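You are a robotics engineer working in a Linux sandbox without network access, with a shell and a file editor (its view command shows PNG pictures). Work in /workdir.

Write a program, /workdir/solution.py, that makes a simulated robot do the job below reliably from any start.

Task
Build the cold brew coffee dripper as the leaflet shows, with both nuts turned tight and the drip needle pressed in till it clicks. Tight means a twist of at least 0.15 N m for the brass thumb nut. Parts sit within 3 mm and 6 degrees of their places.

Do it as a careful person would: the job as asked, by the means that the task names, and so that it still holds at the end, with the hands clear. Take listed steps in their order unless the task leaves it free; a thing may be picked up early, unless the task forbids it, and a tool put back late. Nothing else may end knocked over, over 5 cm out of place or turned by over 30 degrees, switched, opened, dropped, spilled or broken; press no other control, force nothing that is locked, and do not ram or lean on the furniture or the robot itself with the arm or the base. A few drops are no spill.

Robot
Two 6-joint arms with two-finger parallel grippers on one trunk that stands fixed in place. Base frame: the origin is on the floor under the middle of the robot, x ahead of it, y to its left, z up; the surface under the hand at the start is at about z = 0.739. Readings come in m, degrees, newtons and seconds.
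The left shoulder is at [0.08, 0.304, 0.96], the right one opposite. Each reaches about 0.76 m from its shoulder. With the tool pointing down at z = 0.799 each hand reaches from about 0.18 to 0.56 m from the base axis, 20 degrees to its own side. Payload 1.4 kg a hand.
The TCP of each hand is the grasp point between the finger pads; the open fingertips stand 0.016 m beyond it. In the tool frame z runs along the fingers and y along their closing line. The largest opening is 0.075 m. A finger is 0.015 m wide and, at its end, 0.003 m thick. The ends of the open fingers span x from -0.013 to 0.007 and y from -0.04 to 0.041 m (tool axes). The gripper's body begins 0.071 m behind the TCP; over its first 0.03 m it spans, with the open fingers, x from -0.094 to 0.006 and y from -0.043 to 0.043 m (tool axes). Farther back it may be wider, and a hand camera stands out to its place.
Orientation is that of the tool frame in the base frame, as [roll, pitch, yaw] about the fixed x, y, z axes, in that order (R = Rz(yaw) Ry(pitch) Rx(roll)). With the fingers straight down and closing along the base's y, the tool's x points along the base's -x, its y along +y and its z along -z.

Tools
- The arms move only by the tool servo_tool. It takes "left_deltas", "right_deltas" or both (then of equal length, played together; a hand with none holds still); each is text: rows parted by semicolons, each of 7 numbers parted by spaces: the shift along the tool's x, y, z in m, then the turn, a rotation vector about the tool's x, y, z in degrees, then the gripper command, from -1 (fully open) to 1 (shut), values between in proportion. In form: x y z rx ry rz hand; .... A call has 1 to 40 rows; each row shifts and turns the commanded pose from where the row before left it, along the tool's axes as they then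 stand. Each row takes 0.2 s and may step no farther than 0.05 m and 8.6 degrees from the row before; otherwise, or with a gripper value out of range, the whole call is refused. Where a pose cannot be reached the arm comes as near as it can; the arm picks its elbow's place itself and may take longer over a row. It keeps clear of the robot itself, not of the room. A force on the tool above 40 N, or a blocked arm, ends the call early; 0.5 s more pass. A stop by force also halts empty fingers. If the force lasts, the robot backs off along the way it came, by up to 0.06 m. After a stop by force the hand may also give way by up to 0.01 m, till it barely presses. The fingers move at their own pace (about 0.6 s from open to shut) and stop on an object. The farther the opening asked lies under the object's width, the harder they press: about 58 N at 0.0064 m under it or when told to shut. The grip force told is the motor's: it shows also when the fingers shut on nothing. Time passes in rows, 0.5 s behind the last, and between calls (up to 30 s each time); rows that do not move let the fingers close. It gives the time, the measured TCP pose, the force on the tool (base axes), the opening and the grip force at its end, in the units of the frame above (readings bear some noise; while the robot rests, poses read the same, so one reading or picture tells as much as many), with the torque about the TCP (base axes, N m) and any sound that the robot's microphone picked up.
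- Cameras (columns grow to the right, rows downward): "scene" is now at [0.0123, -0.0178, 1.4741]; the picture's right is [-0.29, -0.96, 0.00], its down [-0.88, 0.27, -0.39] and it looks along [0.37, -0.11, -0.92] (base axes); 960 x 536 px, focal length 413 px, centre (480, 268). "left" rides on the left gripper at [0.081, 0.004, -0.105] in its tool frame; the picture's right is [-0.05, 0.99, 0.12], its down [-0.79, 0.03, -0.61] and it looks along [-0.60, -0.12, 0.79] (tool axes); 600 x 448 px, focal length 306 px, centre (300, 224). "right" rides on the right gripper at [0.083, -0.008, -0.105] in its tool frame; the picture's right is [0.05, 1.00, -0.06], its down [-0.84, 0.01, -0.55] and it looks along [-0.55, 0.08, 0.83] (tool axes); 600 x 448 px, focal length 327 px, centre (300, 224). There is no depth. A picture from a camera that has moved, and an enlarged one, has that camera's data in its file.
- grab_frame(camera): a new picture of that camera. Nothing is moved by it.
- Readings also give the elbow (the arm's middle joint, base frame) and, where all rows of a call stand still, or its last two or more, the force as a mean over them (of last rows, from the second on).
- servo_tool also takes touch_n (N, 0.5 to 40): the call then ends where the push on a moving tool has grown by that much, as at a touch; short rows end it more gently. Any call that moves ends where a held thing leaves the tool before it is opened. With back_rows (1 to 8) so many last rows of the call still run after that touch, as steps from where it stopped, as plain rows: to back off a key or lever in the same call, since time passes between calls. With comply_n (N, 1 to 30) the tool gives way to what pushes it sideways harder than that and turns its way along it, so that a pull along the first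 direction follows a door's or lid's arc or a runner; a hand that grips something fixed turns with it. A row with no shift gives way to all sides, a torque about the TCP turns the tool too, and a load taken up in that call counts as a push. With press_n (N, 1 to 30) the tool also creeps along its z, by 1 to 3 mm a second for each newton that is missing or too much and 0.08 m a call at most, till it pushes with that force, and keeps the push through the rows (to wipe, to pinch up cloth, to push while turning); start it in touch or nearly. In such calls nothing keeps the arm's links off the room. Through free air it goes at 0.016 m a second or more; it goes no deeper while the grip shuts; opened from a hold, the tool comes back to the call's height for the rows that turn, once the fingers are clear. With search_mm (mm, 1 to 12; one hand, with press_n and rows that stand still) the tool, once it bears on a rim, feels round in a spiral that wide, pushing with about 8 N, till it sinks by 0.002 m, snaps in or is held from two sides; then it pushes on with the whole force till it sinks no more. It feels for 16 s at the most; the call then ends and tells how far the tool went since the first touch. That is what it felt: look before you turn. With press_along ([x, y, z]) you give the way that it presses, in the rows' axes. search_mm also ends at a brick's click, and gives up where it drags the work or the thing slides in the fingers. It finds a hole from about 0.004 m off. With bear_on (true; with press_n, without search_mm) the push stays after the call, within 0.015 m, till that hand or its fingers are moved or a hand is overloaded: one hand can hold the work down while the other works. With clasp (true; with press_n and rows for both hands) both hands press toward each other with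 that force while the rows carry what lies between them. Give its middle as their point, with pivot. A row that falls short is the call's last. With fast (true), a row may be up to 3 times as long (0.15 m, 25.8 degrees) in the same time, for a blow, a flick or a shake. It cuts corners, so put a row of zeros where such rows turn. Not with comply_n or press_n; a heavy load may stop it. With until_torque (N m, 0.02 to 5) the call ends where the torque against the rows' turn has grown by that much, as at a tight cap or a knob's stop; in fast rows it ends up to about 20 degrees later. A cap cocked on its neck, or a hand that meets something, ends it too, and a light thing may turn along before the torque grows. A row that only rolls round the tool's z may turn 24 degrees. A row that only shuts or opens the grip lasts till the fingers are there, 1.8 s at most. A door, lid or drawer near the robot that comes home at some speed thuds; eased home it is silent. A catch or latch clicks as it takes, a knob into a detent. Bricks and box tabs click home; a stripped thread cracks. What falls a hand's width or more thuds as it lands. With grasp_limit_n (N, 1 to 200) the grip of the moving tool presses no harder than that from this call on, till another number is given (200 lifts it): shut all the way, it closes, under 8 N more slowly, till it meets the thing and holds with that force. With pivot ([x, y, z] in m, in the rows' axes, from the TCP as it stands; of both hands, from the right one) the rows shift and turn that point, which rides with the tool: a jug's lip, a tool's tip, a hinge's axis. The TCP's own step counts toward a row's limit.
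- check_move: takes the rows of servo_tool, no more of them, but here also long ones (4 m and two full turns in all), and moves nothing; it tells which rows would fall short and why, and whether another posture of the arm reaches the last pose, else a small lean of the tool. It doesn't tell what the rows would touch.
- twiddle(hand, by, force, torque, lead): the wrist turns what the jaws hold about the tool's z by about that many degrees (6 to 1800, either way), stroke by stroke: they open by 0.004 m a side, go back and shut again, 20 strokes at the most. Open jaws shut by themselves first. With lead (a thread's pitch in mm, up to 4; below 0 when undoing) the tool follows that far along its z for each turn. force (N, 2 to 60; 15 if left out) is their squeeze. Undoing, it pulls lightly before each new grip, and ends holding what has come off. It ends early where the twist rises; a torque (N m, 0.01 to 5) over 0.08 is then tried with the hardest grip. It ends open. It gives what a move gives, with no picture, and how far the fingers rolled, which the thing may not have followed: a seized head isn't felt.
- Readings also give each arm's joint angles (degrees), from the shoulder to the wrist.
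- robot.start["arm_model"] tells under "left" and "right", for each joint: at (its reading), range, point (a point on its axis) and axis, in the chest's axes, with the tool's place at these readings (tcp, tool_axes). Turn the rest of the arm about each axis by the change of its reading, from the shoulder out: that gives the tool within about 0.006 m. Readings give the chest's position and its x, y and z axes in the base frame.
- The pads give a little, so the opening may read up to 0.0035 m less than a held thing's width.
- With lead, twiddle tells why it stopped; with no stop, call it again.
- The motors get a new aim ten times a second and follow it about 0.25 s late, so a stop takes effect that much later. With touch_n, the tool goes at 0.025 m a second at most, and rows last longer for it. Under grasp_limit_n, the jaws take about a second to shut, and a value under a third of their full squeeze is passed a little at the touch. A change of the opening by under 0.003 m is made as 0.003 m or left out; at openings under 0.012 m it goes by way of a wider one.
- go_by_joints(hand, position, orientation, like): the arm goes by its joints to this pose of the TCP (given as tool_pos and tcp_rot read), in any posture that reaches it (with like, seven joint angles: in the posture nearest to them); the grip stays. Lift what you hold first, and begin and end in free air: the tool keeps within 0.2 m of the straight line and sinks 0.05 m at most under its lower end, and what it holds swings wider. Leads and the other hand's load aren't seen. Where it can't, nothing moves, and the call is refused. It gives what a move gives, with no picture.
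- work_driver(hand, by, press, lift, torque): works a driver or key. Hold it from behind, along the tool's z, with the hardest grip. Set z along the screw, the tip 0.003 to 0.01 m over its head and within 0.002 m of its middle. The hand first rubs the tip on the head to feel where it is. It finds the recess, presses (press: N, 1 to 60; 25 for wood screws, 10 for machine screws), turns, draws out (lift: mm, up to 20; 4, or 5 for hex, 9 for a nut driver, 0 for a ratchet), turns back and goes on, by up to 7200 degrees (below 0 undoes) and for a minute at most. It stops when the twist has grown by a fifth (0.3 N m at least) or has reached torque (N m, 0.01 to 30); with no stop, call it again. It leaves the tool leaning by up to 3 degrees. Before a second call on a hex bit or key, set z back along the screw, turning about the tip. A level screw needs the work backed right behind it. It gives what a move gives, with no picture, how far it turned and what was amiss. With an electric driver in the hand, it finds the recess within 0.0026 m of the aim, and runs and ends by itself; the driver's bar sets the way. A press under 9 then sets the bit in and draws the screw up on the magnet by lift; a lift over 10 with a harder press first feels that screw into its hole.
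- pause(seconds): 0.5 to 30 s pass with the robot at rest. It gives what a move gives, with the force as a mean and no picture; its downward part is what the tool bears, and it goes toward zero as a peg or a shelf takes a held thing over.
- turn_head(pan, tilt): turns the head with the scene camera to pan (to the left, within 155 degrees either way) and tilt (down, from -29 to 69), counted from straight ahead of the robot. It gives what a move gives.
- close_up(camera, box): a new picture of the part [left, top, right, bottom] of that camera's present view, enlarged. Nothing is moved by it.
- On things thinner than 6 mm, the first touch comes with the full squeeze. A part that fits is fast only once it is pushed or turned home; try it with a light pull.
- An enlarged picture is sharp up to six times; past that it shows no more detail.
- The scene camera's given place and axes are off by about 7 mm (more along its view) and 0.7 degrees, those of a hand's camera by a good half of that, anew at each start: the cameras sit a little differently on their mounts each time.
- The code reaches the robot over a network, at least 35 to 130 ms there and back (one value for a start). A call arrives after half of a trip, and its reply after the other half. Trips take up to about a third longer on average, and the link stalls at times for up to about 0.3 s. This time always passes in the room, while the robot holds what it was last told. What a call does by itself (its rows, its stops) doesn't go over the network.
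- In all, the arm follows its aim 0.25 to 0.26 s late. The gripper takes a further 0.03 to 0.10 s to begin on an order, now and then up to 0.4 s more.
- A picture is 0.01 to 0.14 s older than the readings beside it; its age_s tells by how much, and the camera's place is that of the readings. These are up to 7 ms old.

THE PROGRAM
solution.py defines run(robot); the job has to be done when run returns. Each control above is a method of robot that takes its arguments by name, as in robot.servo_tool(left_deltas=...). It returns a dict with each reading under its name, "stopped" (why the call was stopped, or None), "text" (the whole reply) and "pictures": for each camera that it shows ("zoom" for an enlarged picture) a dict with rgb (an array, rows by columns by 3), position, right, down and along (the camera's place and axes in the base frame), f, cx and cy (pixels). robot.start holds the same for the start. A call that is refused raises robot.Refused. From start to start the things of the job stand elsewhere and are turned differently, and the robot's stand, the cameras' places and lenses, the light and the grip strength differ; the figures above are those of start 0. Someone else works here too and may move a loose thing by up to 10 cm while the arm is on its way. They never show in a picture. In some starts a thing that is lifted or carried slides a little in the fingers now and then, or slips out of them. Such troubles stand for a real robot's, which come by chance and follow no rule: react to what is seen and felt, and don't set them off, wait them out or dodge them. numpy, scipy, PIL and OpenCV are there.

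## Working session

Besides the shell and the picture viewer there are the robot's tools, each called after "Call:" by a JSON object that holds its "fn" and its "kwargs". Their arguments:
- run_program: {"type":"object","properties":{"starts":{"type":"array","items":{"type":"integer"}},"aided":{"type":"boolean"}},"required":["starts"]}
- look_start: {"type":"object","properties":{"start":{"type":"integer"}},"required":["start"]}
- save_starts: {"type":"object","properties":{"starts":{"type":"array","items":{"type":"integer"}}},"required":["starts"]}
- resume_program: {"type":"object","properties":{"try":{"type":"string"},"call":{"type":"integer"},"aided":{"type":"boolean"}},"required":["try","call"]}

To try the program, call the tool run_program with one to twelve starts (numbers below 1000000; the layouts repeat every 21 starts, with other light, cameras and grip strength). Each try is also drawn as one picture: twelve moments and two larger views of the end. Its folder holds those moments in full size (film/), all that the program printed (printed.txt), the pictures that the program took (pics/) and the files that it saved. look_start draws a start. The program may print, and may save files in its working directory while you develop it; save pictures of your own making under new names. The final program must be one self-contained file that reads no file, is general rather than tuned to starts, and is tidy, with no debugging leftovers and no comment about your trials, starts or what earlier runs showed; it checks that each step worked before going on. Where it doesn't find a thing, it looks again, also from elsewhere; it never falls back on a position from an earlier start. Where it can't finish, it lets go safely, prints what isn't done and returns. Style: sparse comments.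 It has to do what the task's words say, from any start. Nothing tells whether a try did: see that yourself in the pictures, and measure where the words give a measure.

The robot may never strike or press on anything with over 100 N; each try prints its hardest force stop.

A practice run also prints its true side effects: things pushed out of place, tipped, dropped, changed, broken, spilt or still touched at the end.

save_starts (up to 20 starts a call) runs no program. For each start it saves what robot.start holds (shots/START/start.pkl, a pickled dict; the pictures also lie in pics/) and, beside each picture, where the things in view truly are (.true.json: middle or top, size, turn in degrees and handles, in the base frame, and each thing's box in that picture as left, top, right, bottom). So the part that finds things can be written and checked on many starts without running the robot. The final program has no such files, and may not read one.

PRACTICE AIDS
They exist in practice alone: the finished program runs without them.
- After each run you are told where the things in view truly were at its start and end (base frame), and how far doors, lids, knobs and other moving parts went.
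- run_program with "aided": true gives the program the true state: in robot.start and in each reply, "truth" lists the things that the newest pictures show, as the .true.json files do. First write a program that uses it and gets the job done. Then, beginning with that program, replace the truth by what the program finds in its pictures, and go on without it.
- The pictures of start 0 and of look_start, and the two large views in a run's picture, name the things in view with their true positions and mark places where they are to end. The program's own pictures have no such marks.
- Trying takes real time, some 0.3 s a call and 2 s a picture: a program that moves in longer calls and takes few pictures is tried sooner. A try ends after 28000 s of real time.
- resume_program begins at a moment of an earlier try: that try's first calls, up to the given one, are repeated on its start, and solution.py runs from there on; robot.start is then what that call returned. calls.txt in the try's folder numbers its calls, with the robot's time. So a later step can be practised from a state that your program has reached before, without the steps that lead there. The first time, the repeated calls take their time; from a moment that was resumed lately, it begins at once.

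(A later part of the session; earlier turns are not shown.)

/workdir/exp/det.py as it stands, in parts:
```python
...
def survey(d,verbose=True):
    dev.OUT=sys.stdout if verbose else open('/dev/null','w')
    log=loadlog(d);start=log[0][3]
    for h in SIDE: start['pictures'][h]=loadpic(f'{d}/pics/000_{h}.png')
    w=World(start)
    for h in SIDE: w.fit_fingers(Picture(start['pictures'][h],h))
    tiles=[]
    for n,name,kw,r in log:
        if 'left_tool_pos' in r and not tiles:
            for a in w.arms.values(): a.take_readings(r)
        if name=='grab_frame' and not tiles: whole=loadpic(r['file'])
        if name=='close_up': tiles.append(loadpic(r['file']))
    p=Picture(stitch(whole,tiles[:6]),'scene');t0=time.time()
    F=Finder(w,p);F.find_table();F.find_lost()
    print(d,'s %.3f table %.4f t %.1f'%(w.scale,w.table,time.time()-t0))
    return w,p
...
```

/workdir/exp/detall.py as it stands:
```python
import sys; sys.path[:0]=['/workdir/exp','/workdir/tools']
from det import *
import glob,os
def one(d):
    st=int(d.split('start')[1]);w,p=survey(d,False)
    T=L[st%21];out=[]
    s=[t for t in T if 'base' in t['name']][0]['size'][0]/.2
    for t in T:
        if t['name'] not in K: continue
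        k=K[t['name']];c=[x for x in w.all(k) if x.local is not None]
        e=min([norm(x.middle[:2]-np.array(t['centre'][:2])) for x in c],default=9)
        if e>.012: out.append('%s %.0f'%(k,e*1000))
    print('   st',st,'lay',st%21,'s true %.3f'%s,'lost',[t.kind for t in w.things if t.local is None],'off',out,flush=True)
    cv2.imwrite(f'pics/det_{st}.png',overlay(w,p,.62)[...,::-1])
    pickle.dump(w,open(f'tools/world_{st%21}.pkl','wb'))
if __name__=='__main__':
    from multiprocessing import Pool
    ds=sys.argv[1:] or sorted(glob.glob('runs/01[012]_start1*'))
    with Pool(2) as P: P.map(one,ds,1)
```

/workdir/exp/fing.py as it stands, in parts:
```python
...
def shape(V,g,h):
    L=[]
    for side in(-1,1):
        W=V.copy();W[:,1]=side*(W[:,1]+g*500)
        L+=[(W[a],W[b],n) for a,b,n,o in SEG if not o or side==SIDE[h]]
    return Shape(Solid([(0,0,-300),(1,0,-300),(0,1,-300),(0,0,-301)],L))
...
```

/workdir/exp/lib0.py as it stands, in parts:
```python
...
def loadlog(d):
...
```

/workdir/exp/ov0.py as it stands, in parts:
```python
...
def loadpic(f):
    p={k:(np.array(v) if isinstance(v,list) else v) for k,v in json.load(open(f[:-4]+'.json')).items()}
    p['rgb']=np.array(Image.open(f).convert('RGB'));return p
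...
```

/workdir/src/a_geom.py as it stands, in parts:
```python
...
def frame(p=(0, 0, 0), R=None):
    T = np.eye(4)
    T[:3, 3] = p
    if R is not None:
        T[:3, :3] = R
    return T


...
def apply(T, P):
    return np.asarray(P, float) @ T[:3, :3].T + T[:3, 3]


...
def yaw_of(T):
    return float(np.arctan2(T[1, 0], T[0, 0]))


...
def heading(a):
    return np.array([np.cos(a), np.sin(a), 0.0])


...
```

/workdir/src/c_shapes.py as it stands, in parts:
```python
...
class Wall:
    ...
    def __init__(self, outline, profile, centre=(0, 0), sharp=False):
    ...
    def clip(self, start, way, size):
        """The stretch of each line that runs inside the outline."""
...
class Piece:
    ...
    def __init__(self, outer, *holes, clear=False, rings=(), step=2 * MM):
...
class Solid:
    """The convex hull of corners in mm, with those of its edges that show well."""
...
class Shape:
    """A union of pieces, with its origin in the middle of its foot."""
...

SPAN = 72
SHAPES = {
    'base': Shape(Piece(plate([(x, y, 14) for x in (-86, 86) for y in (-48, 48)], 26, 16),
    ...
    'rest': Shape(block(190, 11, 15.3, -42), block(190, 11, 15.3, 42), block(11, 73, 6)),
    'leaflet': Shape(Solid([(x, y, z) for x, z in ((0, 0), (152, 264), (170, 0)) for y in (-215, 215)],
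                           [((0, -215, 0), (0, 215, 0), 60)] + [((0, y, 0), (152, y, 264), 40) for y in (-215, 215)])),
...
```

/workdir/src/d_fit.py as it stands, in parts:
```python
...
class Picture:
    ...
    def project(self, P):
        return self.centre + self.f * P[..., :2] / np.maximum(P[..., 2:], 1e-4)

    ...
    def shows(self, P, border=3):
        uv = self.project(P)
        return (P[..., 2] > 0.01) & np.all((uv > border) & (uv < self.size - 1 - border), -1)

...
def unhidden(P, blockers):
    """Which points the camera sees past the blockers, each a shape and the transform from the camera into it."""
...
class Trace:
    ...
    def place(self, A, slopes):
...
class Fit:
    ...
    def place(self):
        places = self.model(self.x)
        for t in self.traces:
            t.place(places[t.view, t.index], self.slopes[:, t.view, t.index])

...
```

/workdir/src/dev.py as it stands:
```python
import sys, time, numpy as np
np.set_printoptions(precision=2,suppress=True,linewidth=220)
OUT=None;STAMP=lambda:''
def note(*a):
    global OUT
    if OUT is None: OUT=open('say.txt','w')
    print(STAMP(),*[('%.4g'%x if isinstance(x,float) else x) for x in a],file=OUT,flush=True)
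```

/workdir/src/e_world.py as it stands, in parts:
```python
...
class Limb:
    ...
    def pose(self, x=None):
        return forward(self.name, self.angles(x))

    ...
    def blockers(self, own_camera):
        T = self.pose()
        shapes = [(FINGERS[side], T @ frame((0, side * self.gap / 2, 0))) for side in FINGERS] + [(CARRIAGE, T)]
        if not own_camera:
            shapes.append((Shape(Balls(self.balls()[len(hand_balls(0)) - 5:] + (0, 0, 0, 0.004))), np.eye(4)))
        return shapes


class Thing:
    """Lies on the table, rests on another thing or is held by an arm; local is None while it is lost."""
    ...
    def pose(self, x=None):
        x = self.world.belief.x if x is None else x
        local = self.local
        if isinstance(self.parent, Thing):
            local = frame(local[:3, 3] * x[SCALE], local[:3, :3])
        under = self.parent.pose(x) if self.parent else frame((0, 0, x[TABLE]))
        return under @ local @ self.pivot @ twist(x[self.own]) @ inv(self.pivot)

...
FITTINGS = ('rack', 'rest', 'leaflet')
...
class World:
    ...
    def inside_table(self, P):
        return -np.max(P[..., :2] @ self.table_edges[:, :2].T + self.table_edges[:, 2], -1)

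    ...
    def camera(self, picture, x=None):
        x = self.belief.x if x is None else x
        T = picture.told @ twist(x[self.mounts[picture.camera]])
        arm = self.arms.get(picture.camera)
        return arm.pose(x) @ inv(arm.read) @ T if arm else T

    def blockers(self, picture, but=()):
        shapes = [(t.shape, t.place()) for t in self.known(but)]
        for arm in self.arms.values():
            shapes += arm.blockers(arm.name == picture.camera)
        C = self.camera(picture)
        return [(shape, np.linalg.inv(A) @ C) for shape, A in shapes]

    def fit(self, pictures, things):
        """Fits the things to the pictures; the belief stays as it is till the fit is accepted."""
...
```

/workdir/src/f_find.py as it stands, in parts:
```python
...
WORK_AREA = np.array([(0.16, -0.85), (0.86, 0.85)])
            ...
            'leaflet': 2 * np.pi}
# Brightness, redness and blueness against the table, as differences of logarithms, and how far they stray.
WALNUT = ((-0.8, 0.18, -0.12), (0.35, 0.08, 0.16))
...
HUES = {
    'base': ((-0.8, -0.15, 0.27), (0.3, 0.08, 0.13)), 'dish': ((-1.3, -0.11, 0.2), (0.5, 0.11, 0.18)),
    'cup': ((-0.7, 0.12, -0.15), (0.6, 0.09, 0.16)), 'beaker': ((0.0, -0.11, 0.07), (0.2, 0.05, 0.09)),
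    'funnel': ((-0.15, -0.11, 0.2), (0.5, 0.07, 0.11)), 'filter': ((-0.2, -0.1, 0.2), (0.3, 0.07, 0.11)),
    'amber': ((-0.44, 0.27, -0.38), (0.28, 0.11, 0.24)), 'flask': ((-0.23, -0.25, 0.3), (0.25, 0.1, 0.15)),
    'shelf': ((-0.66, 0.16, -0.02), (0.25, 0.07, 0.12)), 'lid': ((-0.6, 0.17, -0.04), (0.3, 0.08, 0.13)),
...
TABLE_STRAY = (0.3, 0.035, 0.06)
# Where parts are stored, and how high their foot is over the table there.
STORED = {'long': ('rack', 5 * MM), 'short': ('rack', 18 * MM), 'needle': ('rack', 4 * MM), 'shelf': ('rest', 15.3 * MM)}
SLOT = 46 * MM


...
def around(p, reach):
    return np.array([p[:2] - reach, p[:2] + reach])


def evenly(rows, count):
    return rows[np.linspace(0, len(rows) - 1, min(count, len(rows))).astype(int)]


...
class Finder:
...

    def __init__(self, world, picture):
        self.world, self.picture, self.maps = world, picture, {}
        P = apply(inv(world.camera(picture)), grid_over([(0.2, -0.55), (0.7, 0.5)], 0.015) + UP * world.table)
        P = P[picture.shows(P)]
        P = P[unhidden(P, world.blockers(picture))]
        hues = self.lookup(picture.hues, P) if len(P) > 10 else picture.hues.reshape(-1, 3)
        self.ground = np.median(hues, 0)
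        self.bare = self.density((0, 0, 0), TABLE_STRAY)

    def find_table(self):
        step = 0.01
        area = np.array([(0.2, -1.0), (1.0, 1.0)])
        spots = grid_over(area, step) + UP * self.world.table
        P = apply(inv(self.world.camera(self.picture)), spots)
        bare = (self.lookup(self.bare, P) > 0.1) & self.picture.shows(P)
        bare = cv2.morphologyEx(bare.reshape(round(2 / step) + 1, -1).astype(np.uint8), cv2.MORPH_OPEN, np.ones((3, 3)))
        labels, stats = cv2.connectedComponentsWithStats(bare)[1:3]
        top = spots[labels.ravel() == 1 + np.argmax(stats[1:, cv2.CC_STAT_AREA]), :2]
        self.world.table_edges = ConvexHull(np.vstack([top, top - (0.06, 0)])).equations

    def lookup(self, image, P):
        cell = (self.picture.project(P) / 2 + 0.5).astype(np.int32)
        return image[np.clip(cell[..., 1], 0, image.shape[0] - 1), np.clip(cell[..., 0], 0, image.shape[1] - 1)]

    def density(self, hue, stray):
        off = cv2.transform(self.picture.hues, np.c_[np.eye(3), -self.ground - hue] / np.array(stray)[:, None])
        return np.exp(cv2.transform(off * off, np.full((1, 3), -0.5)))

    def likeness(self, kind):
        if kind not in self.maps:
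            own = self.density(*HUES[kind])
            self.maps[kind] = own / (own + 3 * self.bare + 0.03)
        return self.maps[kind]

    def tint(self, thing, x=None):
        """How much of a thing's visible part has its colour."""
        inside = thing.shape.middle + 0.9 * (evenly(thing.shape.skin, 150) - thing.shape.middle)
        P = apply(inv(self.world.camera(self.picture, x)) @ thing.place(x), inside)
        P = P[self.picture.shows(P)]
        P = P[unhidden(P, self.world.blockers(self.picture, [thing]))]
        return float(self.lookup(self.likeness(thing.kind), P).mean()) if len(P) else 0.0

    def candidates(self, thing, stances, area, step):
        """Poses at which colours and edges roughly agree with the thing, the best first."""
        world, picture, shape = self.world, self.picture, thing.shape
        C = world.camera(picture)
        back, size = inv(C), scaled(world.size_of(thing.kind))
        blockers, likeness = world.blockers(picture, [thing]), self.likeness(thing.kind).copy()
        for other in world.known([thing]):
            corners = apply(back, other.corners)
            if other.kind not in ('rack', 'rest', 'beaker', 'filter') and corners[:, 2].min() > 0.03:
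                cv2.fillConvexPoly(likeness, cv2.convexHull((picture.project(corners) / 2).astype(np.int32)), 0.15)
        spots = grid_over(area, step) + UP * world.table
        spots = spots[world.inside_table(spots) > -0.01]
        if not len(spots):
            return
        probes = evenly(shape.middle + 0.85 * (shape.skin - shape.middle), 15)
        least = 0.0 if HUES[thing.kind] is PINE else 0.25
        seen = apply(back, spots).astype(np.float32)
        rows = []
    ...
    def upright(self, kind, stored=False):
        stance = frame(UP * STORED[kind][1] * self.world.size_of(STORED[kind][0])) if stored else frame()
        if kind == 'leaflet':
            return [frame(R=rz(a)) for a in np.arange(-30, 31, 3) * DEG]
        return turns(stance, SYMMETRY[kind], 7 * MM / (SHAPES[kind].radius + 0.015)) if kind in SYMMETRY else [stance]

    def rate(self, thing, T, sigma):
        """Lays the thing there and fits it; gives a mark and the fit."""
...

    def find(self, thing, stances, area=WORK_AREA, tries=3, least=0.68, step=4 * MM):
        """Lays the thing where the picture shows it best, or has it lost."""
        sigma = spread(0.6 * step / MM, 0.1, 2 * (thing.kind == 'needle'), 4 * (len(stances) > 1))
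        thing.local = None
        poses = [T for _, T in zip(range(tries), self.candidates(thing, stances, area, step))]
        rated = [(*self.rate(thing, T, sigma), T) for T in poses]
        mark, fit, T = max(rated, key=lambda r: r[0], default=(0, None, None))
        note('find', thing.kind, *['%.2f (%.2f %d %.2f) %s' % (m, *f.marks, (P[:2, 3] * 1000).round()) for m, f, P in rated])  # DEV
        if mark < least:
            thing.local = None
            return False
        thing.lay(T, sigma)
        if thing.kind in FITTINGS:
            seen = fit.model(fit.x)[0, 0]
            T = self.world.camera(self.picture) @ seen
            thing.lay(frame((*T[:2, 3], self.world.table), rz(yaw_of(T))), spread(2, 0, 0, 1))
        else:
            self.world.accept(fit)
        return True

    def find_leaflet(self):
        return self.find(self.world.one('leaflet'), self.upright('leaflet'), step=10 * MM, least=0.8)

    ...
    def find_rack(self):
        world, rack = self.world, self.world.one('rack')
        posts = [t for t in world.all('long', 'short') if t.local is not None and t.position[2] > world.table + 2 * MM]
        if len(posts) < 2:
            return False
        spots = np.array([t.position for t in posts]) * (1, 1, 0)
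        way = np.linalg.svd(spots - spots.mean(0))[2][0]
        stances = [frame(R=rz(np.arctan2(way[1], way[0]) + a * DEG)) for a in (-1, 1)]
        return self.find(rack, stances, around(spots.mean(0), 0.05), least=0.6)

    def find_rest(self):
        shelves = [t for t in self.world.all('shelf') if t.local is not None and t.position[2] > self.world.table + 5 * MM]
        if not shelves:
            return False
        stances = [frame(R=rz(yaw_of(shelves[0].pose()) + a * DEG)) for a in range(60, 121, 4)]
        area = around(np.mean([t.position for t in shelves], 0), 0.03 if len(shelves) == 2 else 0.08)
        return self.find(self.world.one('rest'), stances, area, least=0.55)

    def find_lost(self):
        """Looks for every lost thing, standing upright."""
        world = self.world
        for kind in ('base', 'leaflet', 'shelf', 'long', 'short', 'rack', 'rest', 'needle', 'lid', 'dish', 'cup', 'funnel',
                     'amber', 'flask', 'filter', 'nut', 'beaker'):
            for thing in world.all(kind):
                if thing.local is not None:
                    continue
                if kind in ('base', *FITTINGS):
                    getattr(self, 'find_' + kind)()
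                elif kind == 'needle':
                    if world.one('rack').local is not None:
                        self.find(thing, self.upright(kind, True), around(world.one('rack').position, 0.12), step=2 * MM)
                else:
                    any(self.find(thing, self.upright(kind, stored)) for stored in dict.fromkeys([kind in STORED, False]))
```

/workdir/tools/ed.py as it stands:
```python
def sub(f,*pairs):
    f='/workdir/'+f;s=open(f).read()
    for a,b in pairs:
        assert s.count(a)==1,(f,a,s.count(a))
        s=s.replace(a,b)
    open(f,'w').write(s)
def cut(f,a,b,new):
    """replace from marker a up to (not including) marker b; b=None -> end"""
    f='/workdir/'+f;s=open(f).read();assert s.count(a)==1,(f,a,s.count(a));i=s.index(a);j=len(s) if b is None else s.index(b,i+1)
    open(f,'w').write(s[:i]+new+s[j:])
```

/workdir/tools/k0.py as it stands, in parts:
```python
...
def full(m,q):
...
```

View /workdir/pics/a.png

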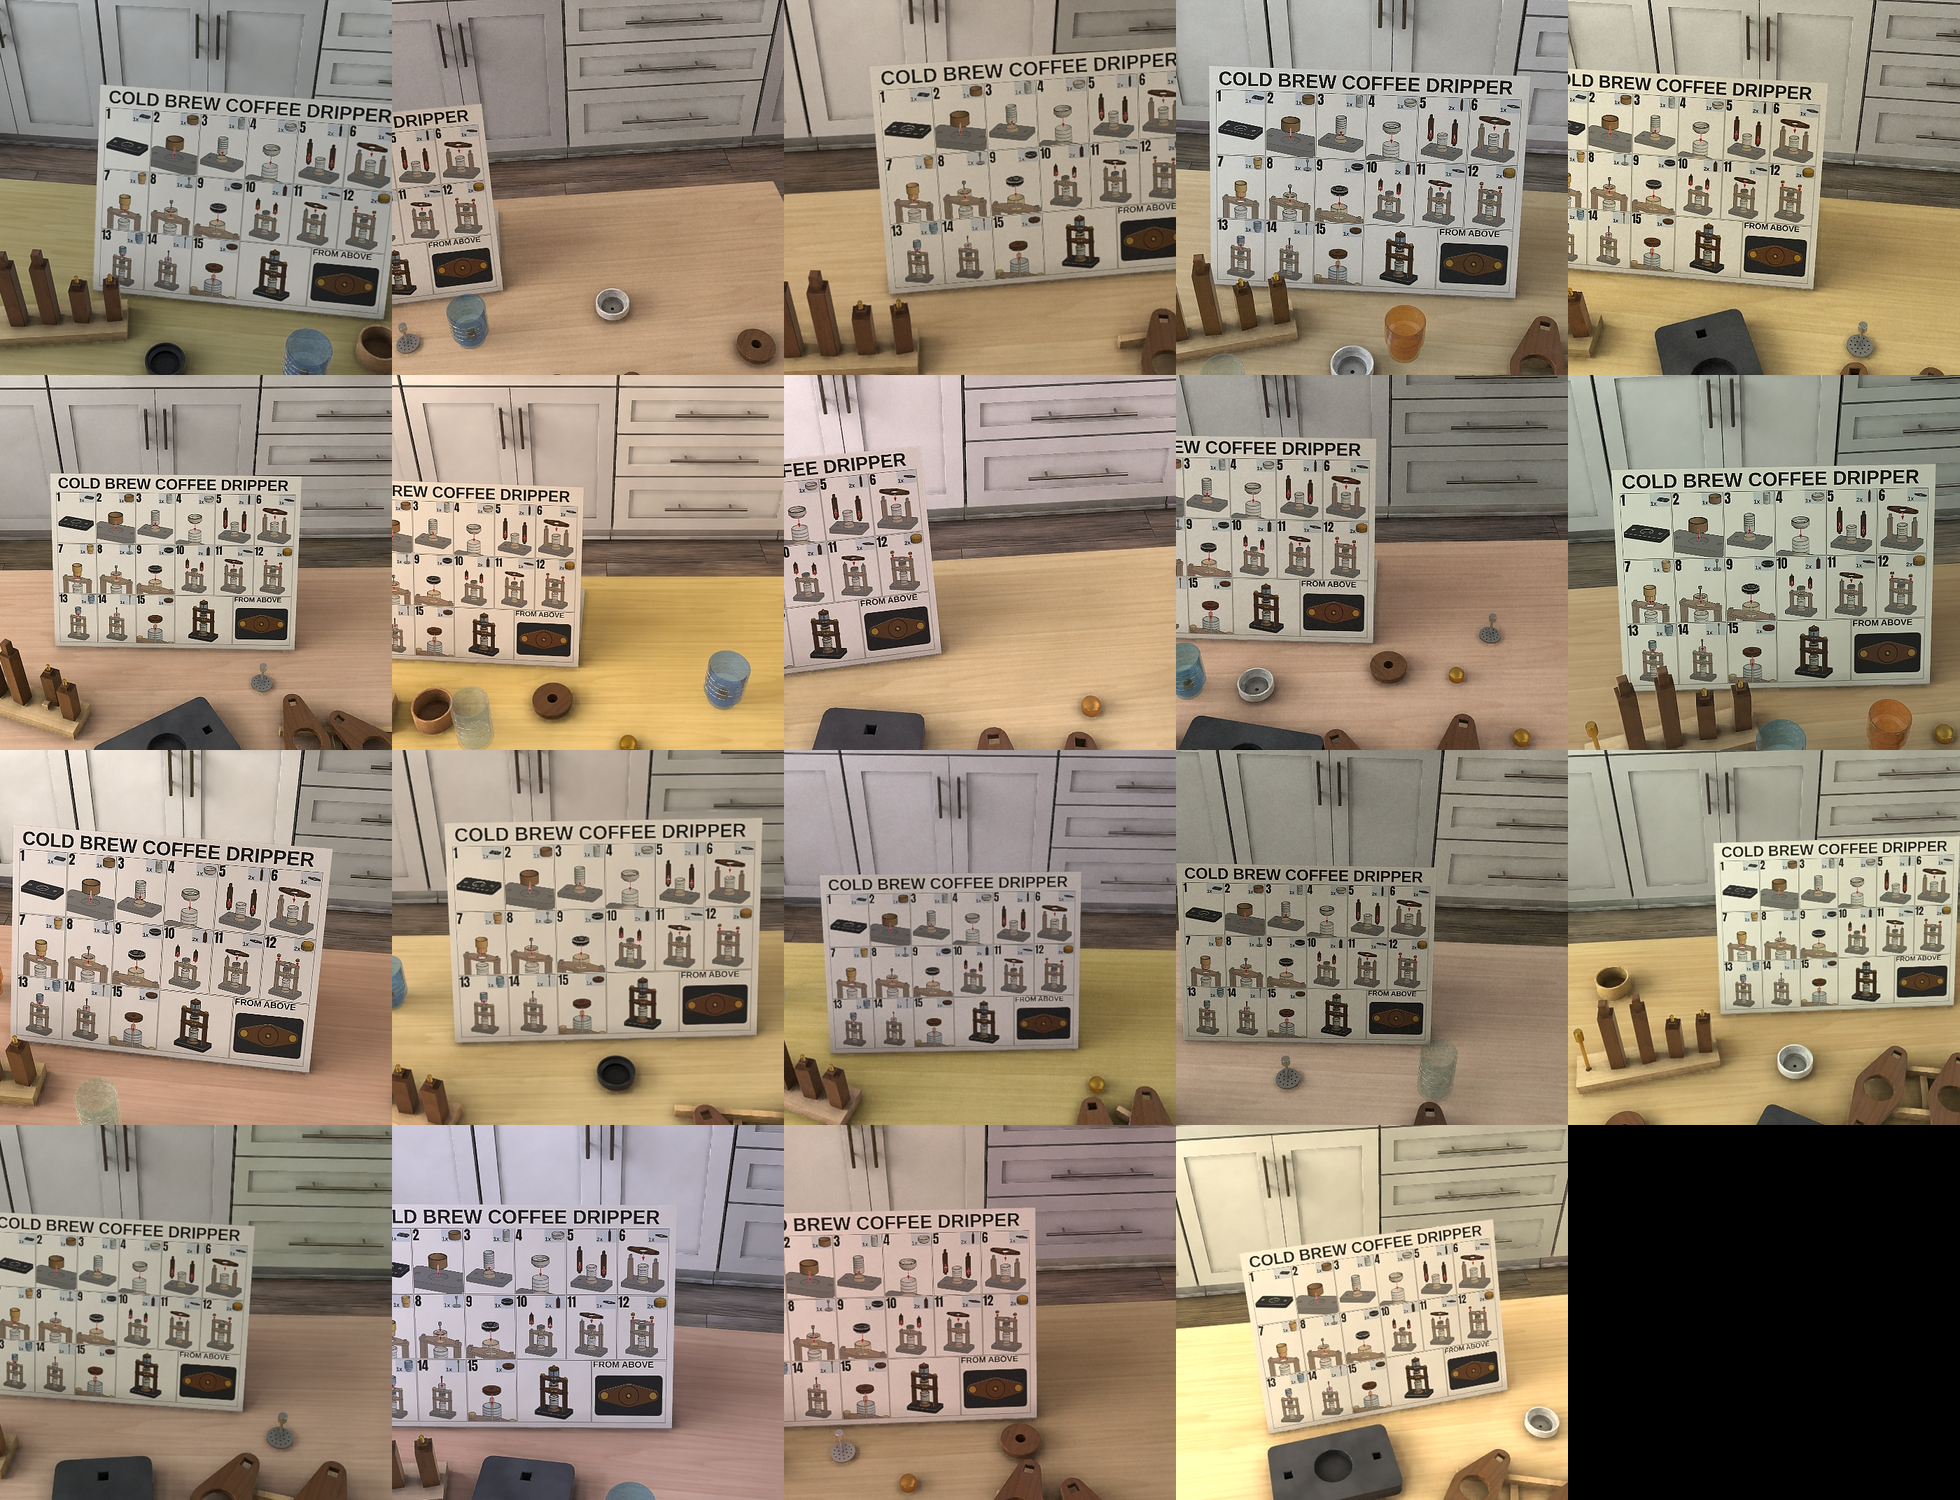

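```bash
cd /workdir && cat > /tmp/a.py <<'EOF'
import sys; sys.path[:0]=['/workdir/exp','/workdir/tools']
from det import *
from scipy.optimize import least_squares
r=[r for n,name,kw,r in loadlog('runs/012_start118') if 'file' in r][-1];p=Picture(loadpic(r['file']))
c=(np.array([(444,825),(757,817),(757,1036),(454,1042)])-(392,750))/.7+(200,0)
def res(x):
    T=frame((x[0],x[1],.745),rz(x[2]));h,wd,l=x[3:6]
    P=np.array([(h*np.sin(l),wd,h*np.cos(l)),(h*np.sin(l),-wd,h*np.cos(l)),(0,-wd,0),(0,wd,0)])
    return (p.project(apply(inv(p.told)@T,P))-c).ravel()
s=least_squares(res,[.7,0,0,.3,.2,.5]);print(s.x*1000,s.fun)
H=cv2.getPerspectiveTransform(c.astype(np.float32),np.float32([(20,20),(880,20),(880,630),(20,630)]))
im=cv2.warpPerspective(p.rgb,H,(900,650));g=im.mean(2)
from scipy.signal import find_peaks
a=np.median(g[:,40:860],1);print('rows from the foot',(630-find_peaks(-a,prominence=6)[0])/2)
a=np.median(g[90:420],0);print('cols',(450-find_peaks(-a,prominence=6)[0])/2)
a=np.median(g[450:600],0);print('cols low',(450-find_peaks(-a,prominence=6)[0])/2)
d=(g[460:610,690:865]<70);ys,xs=np.nonzero(d);print('dark',(630-460-np.percentile(ys,[.5,99.5]))/2,(450-690-np.percentile(xs,[.5,99.5]))/2)
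cv2.imwrite('pics/a.png',im[...,::-1])
EOF
python /tmp/a.py
```

```text
[700.62 -27.05  37.49 317.18 223.07 601.65] [ 0.81 -1.47  0.56  1.46 -0.6  -1.77 -0.81  1.78]
rows from the foot [296.5 288.5 282.5 273.  222.  212.  204.  199.5 184.  121.5 105.   96.   51.   21.    8.5  -1.5]
cols [ 216.   204.5  162.5  134.5  128.   101.    92.5   77.5   65.5   30.5   23.    -4.5  -28.5  -39.5  -50.   -74.5  -94.5 -105.5 -121.  -141.  -162.5 -170.5 -187.  -189.5 -208. ]
cols low [ 204.   181.   174.   161.   157.5  135.5  113.   104.5  100.5   97.    92.    88.5   66.    33.5   23.5   -2.5  -40.   -50.5  -54.   -58.5  -70.5 -105.5 -112.  -143.  -169.  -199.  -206. ]
dark [73.5 19.5] [-120. -200.]
```

```bash
cd /workdir && cat > /tmp/e.py <<'EOF'
import sys; sys.path.insert(0,'/workdir/tools')
from ed import *
cut('src/c_shapes.py',"    'leaflet': Shape(",None,"""    'leaflet': Shape(leaning_sheet(33 * DEG)),
}
""")
sub('src/c_shapes.py',("SPAN = 72\n",'''def leaning_sheet(lean):
    def at(y, up):
        return up * np.sin(lean), y, up * np.cos(lean)

    lines = [(at(-220, up), at(220, up), 50) for up in (0, 312)] + [(at(y, 0), at(y, 312), 40) for y in (-220, 220)]
    lines += [(at(-211, up), at(211, up), 30) for up in (9, 99, 189, 279)]
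    lines += [(at(70.3 * k, 99), at(70.3 * k, 279), 14) for k in range(-3, 4)]
    return Solid([p for y in (-220, 220) for p in (at(y, 0), at(y, 312), (175, y, 0))], lines)


SPAN = 72
'''))
cut('src/f_find.py',"    def __init__(self, world, picture):","    def lookup(",'''    def __init__(self, world, picture):
        self.world, self.picture, self.maps = world, picture, {}
        if world.table_edges is None:
            self.find_table()
        self.contrast = picture.hues - self.table_hues()
        self.bare = self.density(self.contrast, (0, 0, 0), TABLE_STRAY)

    def find_table(self):
        """Its sides and far edge are the straight lines across which the picture darkens most."""
        back, found = inv(self.world.camera(self.picture)), []
        for yaw in np.arange(-14, 14.1, 0.5) * DEG:
            total, edges = 0.0, []
            for turn, stretch in ((np.pi / 2, (-0.7, -0.3)), (-np.pi / 2, (0.3, 0.7)), (0, (-0.5, 0.5))):
                out, far = heading(yaw + turn), np.arange(0.35 if turn else 0.65, 1.1, 0.004)
                P = far[:, None, None] * out + np.linspace(*stretch, 40)[:, None] * np.cross(UP, out) + UP * self.world.table
                light = self.lookup(self.picture.hues, apply(back, P))[..., 0]
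                drop = np.clip(light[:-3] - light[3:], -0.6, 0.6).mean(1)
                total += drop.max()
                edges.append((*out[:2], -far[np.argmax(drop) + 1]))
            found.append((total, edges))
        self.world.table_edges = np.array(max(found)[1])

    def table_hues(self):
        """The table's own colour, which changes smoothly over the picture."""
        world, picture = self.world, self.picture
        hues = cv2.resize(picture.hues, (96, 48), interpolation=cv2.INTER_AREA)
        u, v = np.meshgrid(np.arange(96) + 0.5, np.arange(48) + 0.5)
        rays, C = picture.ray(np.c_[u.ravel() / 96, v.ravel() / 48] * picture.size), world.camera(picture)
        P = rays * ((world.table - C[2, 3]) / np.minimum(rays @ C[2, :3], -1e-3))[:, None]
        spots = apply(C, P)
        free = (world.inside_table(spots) > 0.015) & (spots[:, 0] > 0.2) & unhidden(P, world.blockers(picture))
        free = free.reshape(48, 96) | (free.sum() < 30)
        middle = smooth = np.median(hues[free], 0)
        for wide in (2.0, 1.0, 0.6):
            weight = free * np.exp(-0.5 * np.sum(((hues - smooth) / TABLE_STRAY / wide) ** 2, 2))
            blurred = cv2.GaussianBlur(np.dstack([(hues - middle) * weight[..., None], weight]), (0, 0), 6)
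            smooth = middle + blurred[..., :3] / (blurred[..., 3:] + 1e-4)
        self.ground = middle
        return cv2.resize(smooth.astype(np.float32), picture.hues.shape[1::-1])

''')
cut('src/f_find.py',"    def density(","    def tint(",'''    @staticmethod
    def density(hues, hue, stray):
        off = cv2.transform(hues, np.c_[np.eye(3), -np.array(hue)] / np.array(stray)[:, None])
        return np.exp(cv2.transform(off * off, np.full((1, 3), -0.5)))

    def likeness(self, kind):
        if kind not in self.maps:
            own = self.density(self.contrast, *HUES[kind])
            self.maps[kind] = own / (own + 3 * self.bare + 0.03)
        return self.maps[kind]

''')
sub('exp/det.py',("F.find_table();F.find_lost()","F.find_lost();p.F=F"))
sub('exp/detall.py',("if e>.012","if e>.036"),("    cv2.imwrite","""    F=p.F;C={}
    for i,t in enumerate(w.things):
        if t.local is None or any(o.startswith(t.kind) for o in out): continue
        inside=t.shape.middle+.9*(evenly(t.shape.skin,150)-t.shape.middle);P=apply(inv(w.camera(p))@t.place(),inside);P=P[p.shows(P)];P=P[unhidden(P,w.blockers(p,[t]))]
        C[i]=(t.kind,F.lookup(p.hues,P),F.lookup(p.hues-F.contrast,P))
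    pickle.dump(C,open(f'tools/col_{st}.pkl','wb'));print('   ',np.arctan2(*w.table_edges[2,1::-1])/DEG,w.table_edges[:,2])
    cv2.imwrite"""))
EOF
python /tmp/e.py; OMP_NUM_THREADS=1 OPENBLAS_NUM_THREADS=1 python exp/detall.py | paste - - - | cut -c15-
cat > /tmp/c.py <<'EOF'
import pickle,glob,numpy as np
np.set_printoptions(precision=2,suppress=True,linewidth=220)
R={}
for f in glob.glob('tools/col_1*.pkl'):
    for k,h,g in pickle.load(open(f,'rb')).values():
        if len(h)>5: m=np.median(h,0);R.setdefault(k,[]).append(np.r_[m,np.median(g,0),1.48*np.median(abs(h-m),0)])
for k,v in R.items():
    v=np.array(v);g=v[:,3:6];h=v[:,:3];b=np.array([np.polyfit(g[:,i],h[:,i],1)[0] for i in range(3)])
    print('%8s %d abs'%(k,len(v)),h.mean(0),h.std(0),'rel',(h-g).mean(0),(h-g).std(0),'slope',b,(h-b*g).std(0),'in',v[:,6:].mean(0))
print(g.mean(0),g.std(0))
EOF
python /tmp/c.py
```

```text
106 s 1.054 table 0.7523 t 7.5	   st 106 lay 1 s true 1.080 lost [] off []	runs/010_start105 s 0.941 table 0.7396 t 7.6
0 s true 0.935 lost [] off []	    4.0 [-0.67 -0.58 -0.96]	runs/011_start107 s 1.008 table 0.7447 t 6.5
2 s true 1.020 lost ['needle', 'rack'] off ['short 57']	    -5.0 [-0.55 -0.7  -0.93]	runs/011_start108 s 0.904 table 0.7423 t 6.8
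3 s true 0.935 lost [] off []	    -7.499999999999999 [-0.69 -0.54 -0.99]	runs/011_start109 s 0.945 table 0.7530 t 6.7
4 s true 0.955 lost [] off []	    6.0 [-0.76 -0.44 -0.98]	runs/011_start110 s 0.941 table 0.7421 t 6.4
5 s true 0.935 lost [] off []	    -5.5 [-0.65 -0.6  -0.95]	runs/011_start112 s 0.950 table 0.7472 t 6.2
7 s true 0.960 lost [] off []	    5.5 [-0.52 -0.73 -0.94]	runs/011_start111 s 1.087 table 0.7389 t 6.7
6 s true 1.055 lost [] off []	    0.5 [-0.63 -0.6  -0.91]	runs/011_start113 s 1.047 table 0.7453 t 6.5
8 s true 1.070 lost [] off []	    -8.0 [-0.79 -0.47 -0.92]	runs/011_start114 s 1.060 table 0.7391 t 6.9
9 s true 1.060 lost [] off []	    0.0 [-0.77 -0.45 -0.96]	runs/011_start115 s 0.925 table 0.7468 t 6.3
10 s true 0.930 lost [] off []	    5.5 [-0.76 -0.48 -0.93]	runs/011_start116 s 0.993 table 0.7507 t 6.1
11 s true 1.025 lost [] off []	    1.5 [-0.78 -0.46 -0.99]	runs/012_start117 s 1.019 table 0.7481 t 6.3
12 s true 1.015 lost [] off []	    5.5 [-0.47 -0.76 -0.89]	runs/012_start118 s 0.947 table 0.7484 t 6.1
13 s true 0.955 lost [] off []	    -7.499999999999999 [-0.81 -0.46 -0.93]	runs/012_start119 s 1.014 table 0.7360 t 6.3
14 s true 1.025 lost [] off []	    1.0 [-0.65 -0.59 -0.94]	runs/012_start120 s 1.000 table 0.7512 t 6.3
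15 s true 0.995 lost ['needle', 'rack'] off ['long 53', 'short 43']	    -2.0 [-0.67 -0.54 -0.89]	runs/012_start121 s 1.009 table 0.7423 t 7.4
16 s true 1.020 lost [] off []	    -3.5000000000000004 [-0.78 -0.49 -0.93]	runs/012_start122 s 1.013 table 0.7600 t 7.5
17 s true 1.055 lost [] off []	    4.0 [-0.54 -0.7  -0.94]	runs/012_start123 s 0.940 table 0.7441 t 6.9
18 s true 0.935 lost [] off []	    -2.5 [-0.83 -0.43 -1.  ]	runs/012_start124 s 0.924 table 0.7429 t 7.1
19 s true 0.930 lost [] off []	    -6.5 [-0.71 -0.54 -0.91]	runs/012_start125 s 0.929 table 0.7474 t 6.9
20 s true 0.955 lost ['beaker'] off ['beaker 9000']	    8.0 [-0.61 -0.62 -0.92]	    3.0 [-0.75 -0.49 -1.  ]
    base 21 abs [4.21 0.   0.01] [0.13 0.04 0.04] rel [-0.82 -0.15  0.28] [0.1  0.04 0.09] slope [0.73 0.48 0.21] [0.1  0.03 0.04] in [0.08 0.01 0.02]
     cup 21 abs [ 4.31  0.28 -0.39] [0.16 0.05 0.09] rel [-0.81  0.13 -0.13] [0.18 0.05 0.1 ] slope [0.38 0.54 0.43] [0.15 0.04 0.08] in [0.51 0.03 0.04]
  beaker 20 abs [ 4.96  0.03 -0.2 ] [0.1  0.04 0.05] rel [-0.17 -0.11  0.05] [0.07 0.02 0.07] slope [0.73 0.77 0.37] [0.06 0.02 0.03] in [0.07 0.03 0.03]
  funnel 21 abs [ 4.95  0.04 -0.06] [0.16 0.04 0.05] rel [-0.14 -0.12  0.2 ] [0.18 0.03 0.08] slope [0.36 0.57 0.25] [0.15 0.03 0.04] in [0.35 0.02 0.03]
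    long 40 abs [ 4.14  0.36 -0.41] [0.15 0.03 0.08] rel [-1.04  0.21 -0.14] [0.14 0.05 0.1 ] slope [0.62 0.23 0.33] [0.14 0.03 0.08] in [0.18 0.03 0.04]
   shelf 42 abs [ 4.31  0.31 -0.32] [0.12 0.04 0.07] rel [-0.67  0.15 -0.04] [0.11 0.04 0.08] slope [0.57 0.63 0.4 ] [0.1  0.04 0.06] in [0.05 0.02 0.03]
   amber 21 abs [ 4.53  0.44 -0.64] [0.1  0.07 0.27] rel [-0.57  0.29 -0.38] [0.11 0.05 0.19] slope [0.46 1.05 2.46] [0.07 0.05 0.13] in [0.15 0.07 0.17]
  filter 21 abs [ 4.88  0.04 -0.05] [0.17 0.04 0.05] rel [-0.21 -0.12  0.22] [0.11 0.04 0.09] slope [0.95 0.51 0.26] [0.11 0.03 0.04] in [0.07 0.01 0.02]
    dish 21 abs [ 3.75  0.03 -0.02] [0.1  0.05 0.05] rel [-1.36 -0.12  0.24] [0.14 0.04 0.08] slope [0.2  0.71 0.25] [0.1  0.04 0.04] in [0.32 0.04 0.04]
   short 38 abs [ 4.17  0.36 -0.43] [0.15 0.04 0.08] rel [-0.97  0.2  -0.16] [0.12 0.04 0.1 ] slope [0.82 0.35 0.32] [0.12 0.03 0.08] in [0.14 0.03 0.04]
     nut 42 abs [ 4.46  0.29 -0.86] [0.13 0.05 0.14] rel [-0.53  0.13 -0.59] [0.1  0.04 0.13] slope [0.72 0.7  0.62] [0.09 0.04 0.12] in [0.13 0.03 0.09]
   flask 21 abs [ 4.75 -0.1   0.01] [0.11 0.05 0.05] rel [-0.35 -0.25  0.27] [0.11 0.06 0.1 ] slope [0.54 0.36 0.15] [0.08 0.05 0.05] in [0.15 0.06 0.08]
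  needle 19 abs [ 4.53  0.4  -0.94] [0.13 0.06 0.16] rel [-0.69  0.25 -0.68] [0.14 0.06 0.14] slope [0.38 0.33 0.81] [0.12 0.05 0.14] in [0.15 0.07 0.23]
     lid 21 abs [ 4.38  0.32 -0.29] [0.14 0.05 0.07] rel [-0.68  0.17 -0.03] [0.1  0.06 0.09] slope [0.66 0.25 0.36] [0.08 0.04 0.06] in [0.04 0.02 0.03]
    rack 19 abs [ 4.91  0.19 -0.3 ] [0.15 0.04 0.07] rel [-0.26  0.03 -0.03] [0.13 0.05 0.09] slope [0.81 0.31 0.34] [0.13 0.04 0.06] in [0.2  0.02 0.02]
    rest 21 abs [ 4.47  0.2  -0.32] [0.19 0.04 0.08] rel [-0.51  0.05 -0.04] [0.17 0.03 0.07] slope [0.68 0.64 0.55] [0.17 0.03 0.05] in [0.38 0.03 0.05]
 leaflet 21 abs [ 5.19  0.05 -0.08] [0.1  0.04 0.04] rel [ 0.17 -0.11  0.19] [0.1  0.04 0.09] slope [0.49 0.5  0.22] [0.08 0.03 0.04] in [0.17 0.01 0.01]
[ 5.02  0.16 -0.28] [0.11 0.04 0.1 ]
```

```bash
cd /workdir && cat > /tmp/e.py <<'EOF'
import sys; sys.path.insert(0,'/workdir/tools')
from ed import *
cut('src/f_find.py',"# Brightness, redness","# Where parts are stored",'''# Brightness, redness and blueness, as logarithms, and how far they stray.
WALNUT = ((4.13, 0.36, -0.42), (0.33, 0.07, 0.14))
BRASS = ((4.5, 0.33, -0.88), (0.33, 0.1, 0.25))
PINE = ((4.75, 0.2, -0.31), (0.4, 0.07, 0.11))
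HUES = {
    'base': ((4.23, 0.0, 0.01), (0.25, 0.06, 0.08)), 'dish': ((3.75, 0.03, -0.02), (0.45, 0.09, 0.1)),
    'cup': ((4.3, 0.28, -0.39), (0.6, 0.08, 0.14)), 'beaker': ((4.97, 0.03, -0.2), (0.22, 0.055, 0.08)),
    'funnel': ((4.95, 0.04, -0.06), (0.5, 0.06, 0.08)), 'filter': ((4.88, 0.04, -0.05), (0.28, 0.06, 0.08)),
    'amber': ((4.53, 0.44, -0.64), (0.26, 0.12, 0.33)), 'flask': ((4.75, -0.1, 0.01), (0.24, 0.1, 0.12)),
    'shelf': ((4.36, 0.31, -0.32), (0.22, 0.07, 0.11)), 'lid': ((4.38, 0.32, -0.29), (0.26, 0.07, 0.11)),
    'leaflet': ((5.2, 0.05, -0.08), (0.35, 0.06, 0.08)),
    'long': WALNUT, 'short': WALNUT, 'nut': BRASS, 'needle': BRASS, 'rack': PINE, 'rest': PINE,
}
TABLE_HUE, TABLE_STRAY = (5.07, 0.155, -0.27), (0.25, 0.03, 0.05)
# The share of the table's departure from its usual colour that is due to light and camera.
CAST = (0.7, 0.55, 0.35)
''')
sub('src/f_find.py',("""        self.contrast = picture.hues - self.table_hues()
        self.bare = self.density(self.contrast, (0, 0, 0), TABLE_STRAY)
""","""        ground = self.table_hues()
        self.bare = self.density(picture.hues - ground, (0, 0, 0), TABLE_STRAY)
        self.hues = picture.hues - np.float32(CAST) * (ground - np.float32(TABLE_HUE))
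"""),("self.density(self.contrast, *HUES","self.density(self.hues, *HUES"),("        self.ground = middle\n",""),
("""        stances = [frame(R=rz(yaw_of(shelves[0].pose()) + a * DEG)) for a in range(60, 121, 4)]
""",""),("self.find(self.world.one('rest'), stances, area","self.find(self.world.one('rest'), self.upright('rest'), area"),("0.03 if len(shelves) == 2 else 0.08","0.09"))
sub('exp/detall.py',(",F.lookup(p.hues-F.contrast,P)",""),(";print('   ',np.arctan2(*w.table_edges[2,1::-1])/DEG,w.table_edges[:,2])",""))
EOF
python /tmp/e.py; python exp/det.py runs/011_start107 runs/012_start120 runs/012_start125 | grep -E "long|short|rack|rest|needle|beaker|leaflet|runs"
```

```text
 find leaflet 1.12 (0.78 398 0.78) [650. -40.] 1.11 (0.78 398 0.78) [670. -70.] 1.12 (0.78 398 0.78) [680. -30.]
 find long 1.18 (0.86 245 0.86) [596. 274.] 1.18 (0.85 245 0.85) [596. 226.] 1.18 (0.85 245 0.85) [608. 230.]
 find long 1.18 (0.85 246 0.85) [596. 226.] 1.18 (0.85 245 0.85) [608. 230.] 1.18 (0.85 246 0.85) [584. 222.]
 find short 1.19 (0.86 297 0.84) [596. 178.] 1.16 (0.82 296 0.91) [600. 134.] 1.19 (0.86 296 0.85) [584. 178.]
 find short 1.16 (0.82 296 0.91) [596. 134.] 0.68 (0.43 299 0.52) [ 528. -218.] 0.63 (0.47 296 0.34) [ 544. -222.]
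 find rack 1.07 (0.80 193 0.60) [589. 224.] 0.82 (0.54 189 0.60) [593. 180.] 0.89 (0.61 194 0.60) [589. 204.]
 find rest 0.81 (0.52 200 0.60) [ 358. -197.] 0.70 (0.42 177 0.60) [ 354. -177.] 0.57 (0.27 252 0.60) [ 338. -145.]
 find needle 1.18 (0.87 137 0.89) [587. 316.] 1.18 (0.87 137 0.93) [593. 320.] 1.16 (0.85 136 0.88) [581. 314.]
 find beaker 0.89 (0.55 698 0.90) [424. 294.] 0.79 (0.44 698 0.86) [412. 282.] 0.76 (0.41 698 0.85) [440. 302.]
runs/011_start107 s 0.982 table 0.7566 t 6.8
 find leaflet 0.90 (0.56 347 0.76) [780. 120.] 1.14 (0.80 398 0.69) [660. 120.] 0.68 (0.43 398 0.50) [610. 140.]
 find long 1.08 (0.75 245 0.82) [536. 390.] 1.15 (0.82 249 0.90) [516. 350.] 0.83 (0.49 244 0.69) [444. 254.]
 find long 0.85 (0.51 244 0.70) [432. 246.] 0.83 (0.49 244 0.69) [444. 254.] 0.80 (0.52 242 0.58) [452. 282.]
 find short 1.16 (0.83 262 0.85) [488. 306.] 0.90 (0.56 248 0.78) [536. 394.] 1.16 (0.83 262 0.85) [496. 314.]
 find short 0.79 (0.50 286 0.60) [ 408. -114.] 0.76 (0.42 302 0.87) [192. 274.] 0.78 (0.53 282 0.53) [ 396. -114.]
 find rack 0.58 (0.29 199 0.60) [456. 241.] 0.59 (0.30 181 0.60) [484. 249.] 0.59 (0.30 185 0.60) [448. 193.]
 find rest 0.84 (0.56 156 0.60) [ 433. -127.] 0.78 (0.49 173 0.60) [ 433. -107.] 0.68 (0.39 232 0.60) [ 433. -163.]
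 find beaker 0.99 (0.65 683 0.90) [576. -98.] 0.85 (0.50 655 0.80) [560. -94.] 0.81 (0.46 698 0.81) [ 600. -102.]
runs/012_start120 s 1.011 table 0.7471 t 6.9
 find leaflet 1.13 (0.79 398 0.77) [690. -50.] 1.14 (0.80 398 0.76) [660. -10.] 1.14 (0.80 398 0.76) [660. -40.]
 find long 1.14 (0.81 242 0.91) [428. 310.] 1.13 (0.80 247 0.91) [428. 354.] 0.82 (0.48 244 0.80) [408. 198.]
 find long 1.14 (0.81 247 0.91) [428. 354.] 0.74 (0.40 243 0.81) [408. 198.] 1.13 (0.80 247 0.92) [420. 346.]
 find short 1.18 (0.84 299 0.87) [428. 266.] 1.14 (0.81 300 0.89) [444. 218.] 0.75 (0.41 298 0.82) [284. 462.]
 find short 1.14 (0.81 301 0.89) [444. 218.] 0.74 (0.40 302 0.82) [284. 462.] 0.82 (0.48 261 0.92) [436. 210.]
 find rack 1.09 (0.82 183 0.60) [422. 309.] 0.88 (0.60 183 0.60) [418. 289.] 0.79 (0.51 183 0.60) [418. 269.]
 find rest 0.59 (0.29 348 0.60) [ 420. -150.] 0.62 (0.33 332 0.60) [ 420. -182.] 0.59 (0.29 352 0.60) [ 416. -130.]
 find needle 1.15 (0.84 135 0.80) [423. 399.] 1.18 (0.86 134 0.77) [431. 403.] 0.79 (0.45 158 0.74) [407. 189.]
 find beaker 0.37 (0.21 666 0.31) [272. 350.] 0.35 (0.08 424 0.54) [296. 530.] 0.36 (0.34 641 0.06) [268. 482.]
runs/012_start125 s 0.940 table 0.7442 t 7.8
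```

```bash
cd /workdir && cat > /tmp/e.py <<'EOF'
import sys; sys.path.insert(0,'/workdir/tools')
from ed import *
cut('src/f_find.py',"    def likeness(","    def tint(",'''    def likeness(self, kind):
        if (kind, self.lenient) not in self.maps:
            own = self.density(self.hues, *HUES[kind])
            likeness = own / (own + 3 * self.bare + 0.03)
            self.maps[kind, self.lenient] = np.maximum(likeness, 0.7 * self.lenient * (1 - self.bare ** 2))
        return self.maps[kind, self.lenient]

''')
sub('src/f_find.py',("self.world, self.picture, self.maps = world, picture, {}","self.world, self.picture, self.maps, self.lenient = world, picture, {}, False"),
("cv2.fillConvexPoly(likeness, cv2.convexHull((picture.project(corners) / 2).astype(np.int32)), 0.15)","cv2.fillConvexPoly(likeness, cv2.convexHull((picture.project(corners) / 2).astype(np.int32)), 0.22)"),
("""        poses = [T for _, T in zip(range(tries), self.candidates(thing, stances, area, step))]
        rated = [(*self.rate(thing, T, sigma), T) for T in poses]
""","""        rated, least = [], LEAST_MARK.get(thing.kind, 1.0) - 0.1 * self.lenient
        for k, T in zip(range(12 if self.lenient else 4), self.candidates(thing, stances, area, step)):
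            rated.append((*self.rate(thing, T, sigma), T))
            if k and max(r[0] for r in rated) > least + 0.1:
                break
"""),("area=WORK_AREA, tries=3, least=0.68, step","area=WORK_AREA, step"),(", least=0.8)",")"),(", least=0.6)",")"),(", least=0.55)",")"),
("SLOT = 46 * MM\n","LEAST_MARK = {'beaker': 0.85, 'flask': 0.88, 'amber': 0.9, 'rest': 0.7, 'rack': 0.85, 'leaflet': 0.9}\n"))
cut('src/f_find.py',"    def find_lost(",None,'''    def find_upright(self, thing):
        kind, rack = thing.kind, self.world.one('rack')
        if kind in ('base', *FITTINGS):
            return getattr(self, 'find_' + kind)()
        if kind == 'needle':
            return rack.local is not None and self.find(thing, self.upright(kind, True), around(rack.position, 0.12), 2 * MM)
        return any(self.find(thing, self.upright(kind, stored)) for stored in dict.fromkeys([kind in STORED, False]))

    def find_lost(self):
        """Looks for every lost thing; doubtful sightings count only once the clear ones are accounted for."""
        for self.lenient in (False, True):
            for thing in sorted(self.world.things, key=lambda t: SEARCH_ORDER.index(t.kind)):
                if thing.local is None:
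                    self.find_upright(thing)
''')
sub('src/f_find.py',("LEAST_MARK = {","SEARCH_ORDER = ('base', 'leaflet', 'shelf', 'long', 'short', 'rack', 'rest', 'needle', 'lid', 'dish', 'cup', 'funnel',\n                'amber', 'flask', 'filter', 'nut', 'beaker')\nLEAST_MARK = {"),
("        if mark < least:","        thing.marks = (mark, *fit.marks) if fit else (0, 0, 0, 0)  # DEV\n        if mark < least:"))
cut('exp/detall.py',"    F=p.F;C={}","    cv2.imwrite","""    F=p.F;C=[]
    for t in list(w.things):
        g=Thing(w,t.kind);g.marks=(0,0,0,0)
        if t.kind not in ('base',*FITTINGS) and os.environ.get('PH') and t is w.one(t.kind):
            x,P=w.belief.x.copy(),w.belief.P.copy();F.find_upright(g);w.belief.x,w.belief.P=x,P
        C.append((t.kind,getattr(t,'marks',(0,0,0,0)),g.marks))
    pickle.dump(C,open(f'tools/col_{st}.pkl','wb'))
""")
EOF
python /tmp/e.py; PH=1 OMP_NUM_THREADS=1 OPENBLAS_NUM_THREADS=1 python exp/detall.py | grep -v "^runs" | grep -v "lost \[\] off \[\]"
cat > /tmp/c.py <<'EOF'
import pickle,glob,numpy as np
np.set_printoptions(precision=2,suppress=True,linewidth=220)
R={}
for f in glob.glob('tools/col_1*.pkl'):
    for k,a,b in pickle.load(open(f,'rb')): R.setdefault(k,[]).append(np.r_[a,b])
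for k,v in R.items():
    v=np.array(v);print('%8s true'%k,np.sort(v[:,0])[:5],'med %.2f sup %.2f'%(np.median(v[:,0]),np.median(v[:,1])),'false',np.sort(v[:,4])[-4:],np.sort(v[:,5])[-2:])
EOF
python /tmp/c.py
```

```text
   st 106 lay 1 s true 1.080 lost [] off ['beaker 384']
   st 111 lay 6 s true 1.055 lost [] off ['amber 453']
   st 114 lay 9 s true 1.060 lost ['shelf'] off ['shelf 96']
   st 118 lay 13 s true 0.955 lost ['shelf'] off ['shelf 101']
   st 125 lay 20 s true 0.955 lost ['beaker', 'nut'] off ['beaker 9000', 'nut 869']
    base true [1.06 1.14 1.15 1.15 1.15] med 1.16 sup 0.82 false [0. 0. 0. 0.] [0. 0.]
     cup true [1.07 1.07 1.08 1.08 1.08] med 1.12 sup 0.78 false [0.88 0.89 0.89 0.9 ] [0.56 0.56]
  beaker true [0.7  0.9  0.9  0.9  0.91] med 0.97 sup 0.62 false [0.8  0.83 0.84 0.86] [0.51 0.52]
  funnel true [1.1  1.15 1.17 1.18 1.19] med 1.23 sup 0.89 false [0.9  0.9  0.92 0.94] [0.58 0.6 ]
    long true [1.06 1.09 1.11 1.12 1.12] med 1.15 sup 0.82 false [0.88 1.01 1.02 1.02] [0.76 0.81]
   shelf true [0.76 0.88 0.92 0.93 0.98] med 1.14 sup 0.80 false [1.   1.01 1.02 1.03] [0.73 0.73]
   amber true [0.83 0.93 0.96 0.99 0.99] med 1.02 sup 0.67 false [0.84 0.84 0.86 0.88] [0.53 0.56]
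  filter true [1.1  1.12 1.12 1.13 1.14] med 1.16 sup 0.84 false [0.96 0.98 1.01 1.02] [0.7  0.71]
    dish true [1.08 1.1  1.11 1.12 1.12] med 1.14 sup 0.81 false [0.91 0.93 0.93 0.94] [0.6 0.6]
   short true [1.12 1.15 1.15 1.15 1.15] med 1.18 sup 0.85 false [0.91 0.94 1.02 1.1 ] [0.75 0.85]
     nut true [0.87 1.01 1.01 1.02 1.02] med 1.07 sup 0.75 false [1.01 1.01 1.01 1.06] [0.92 0.97]
   flask true [0.95 0.96 0.97 0.98 0.99] med 1.01 sup 0.66 false [0.75 0.76 0.79 0.82] [0.45 0.47]
  needle true [1.1  1.13 1.15 1.15 1.17] med 1.18 sup 0.87 false [1.03 1.03 1.07 1.07] [0.76 0.9 ]
     lid true [1.15 1.15 1.16 1.16 1.16] med 1.18 sup 0.84 false [0.93 0.93 0.94 0.98] [0.61 0.64]
    rack true [0.99 1.01 1.02 1.03 1.03] med 1.06 sup 0.79 false [0. 0. 0. 0.] [0. 0.]
    rest true [0.72 0.72 0.73 0.73 0.78] med 0.86 sup 0.57 false [0. 0. 0. 0.] [0. 0.]
 leaflet true [0.9  0.97 1.09 1.09 1.1 ] med 1.12 sup 0.78 false [0. 0. 0. 0.] [0. 0.]
```

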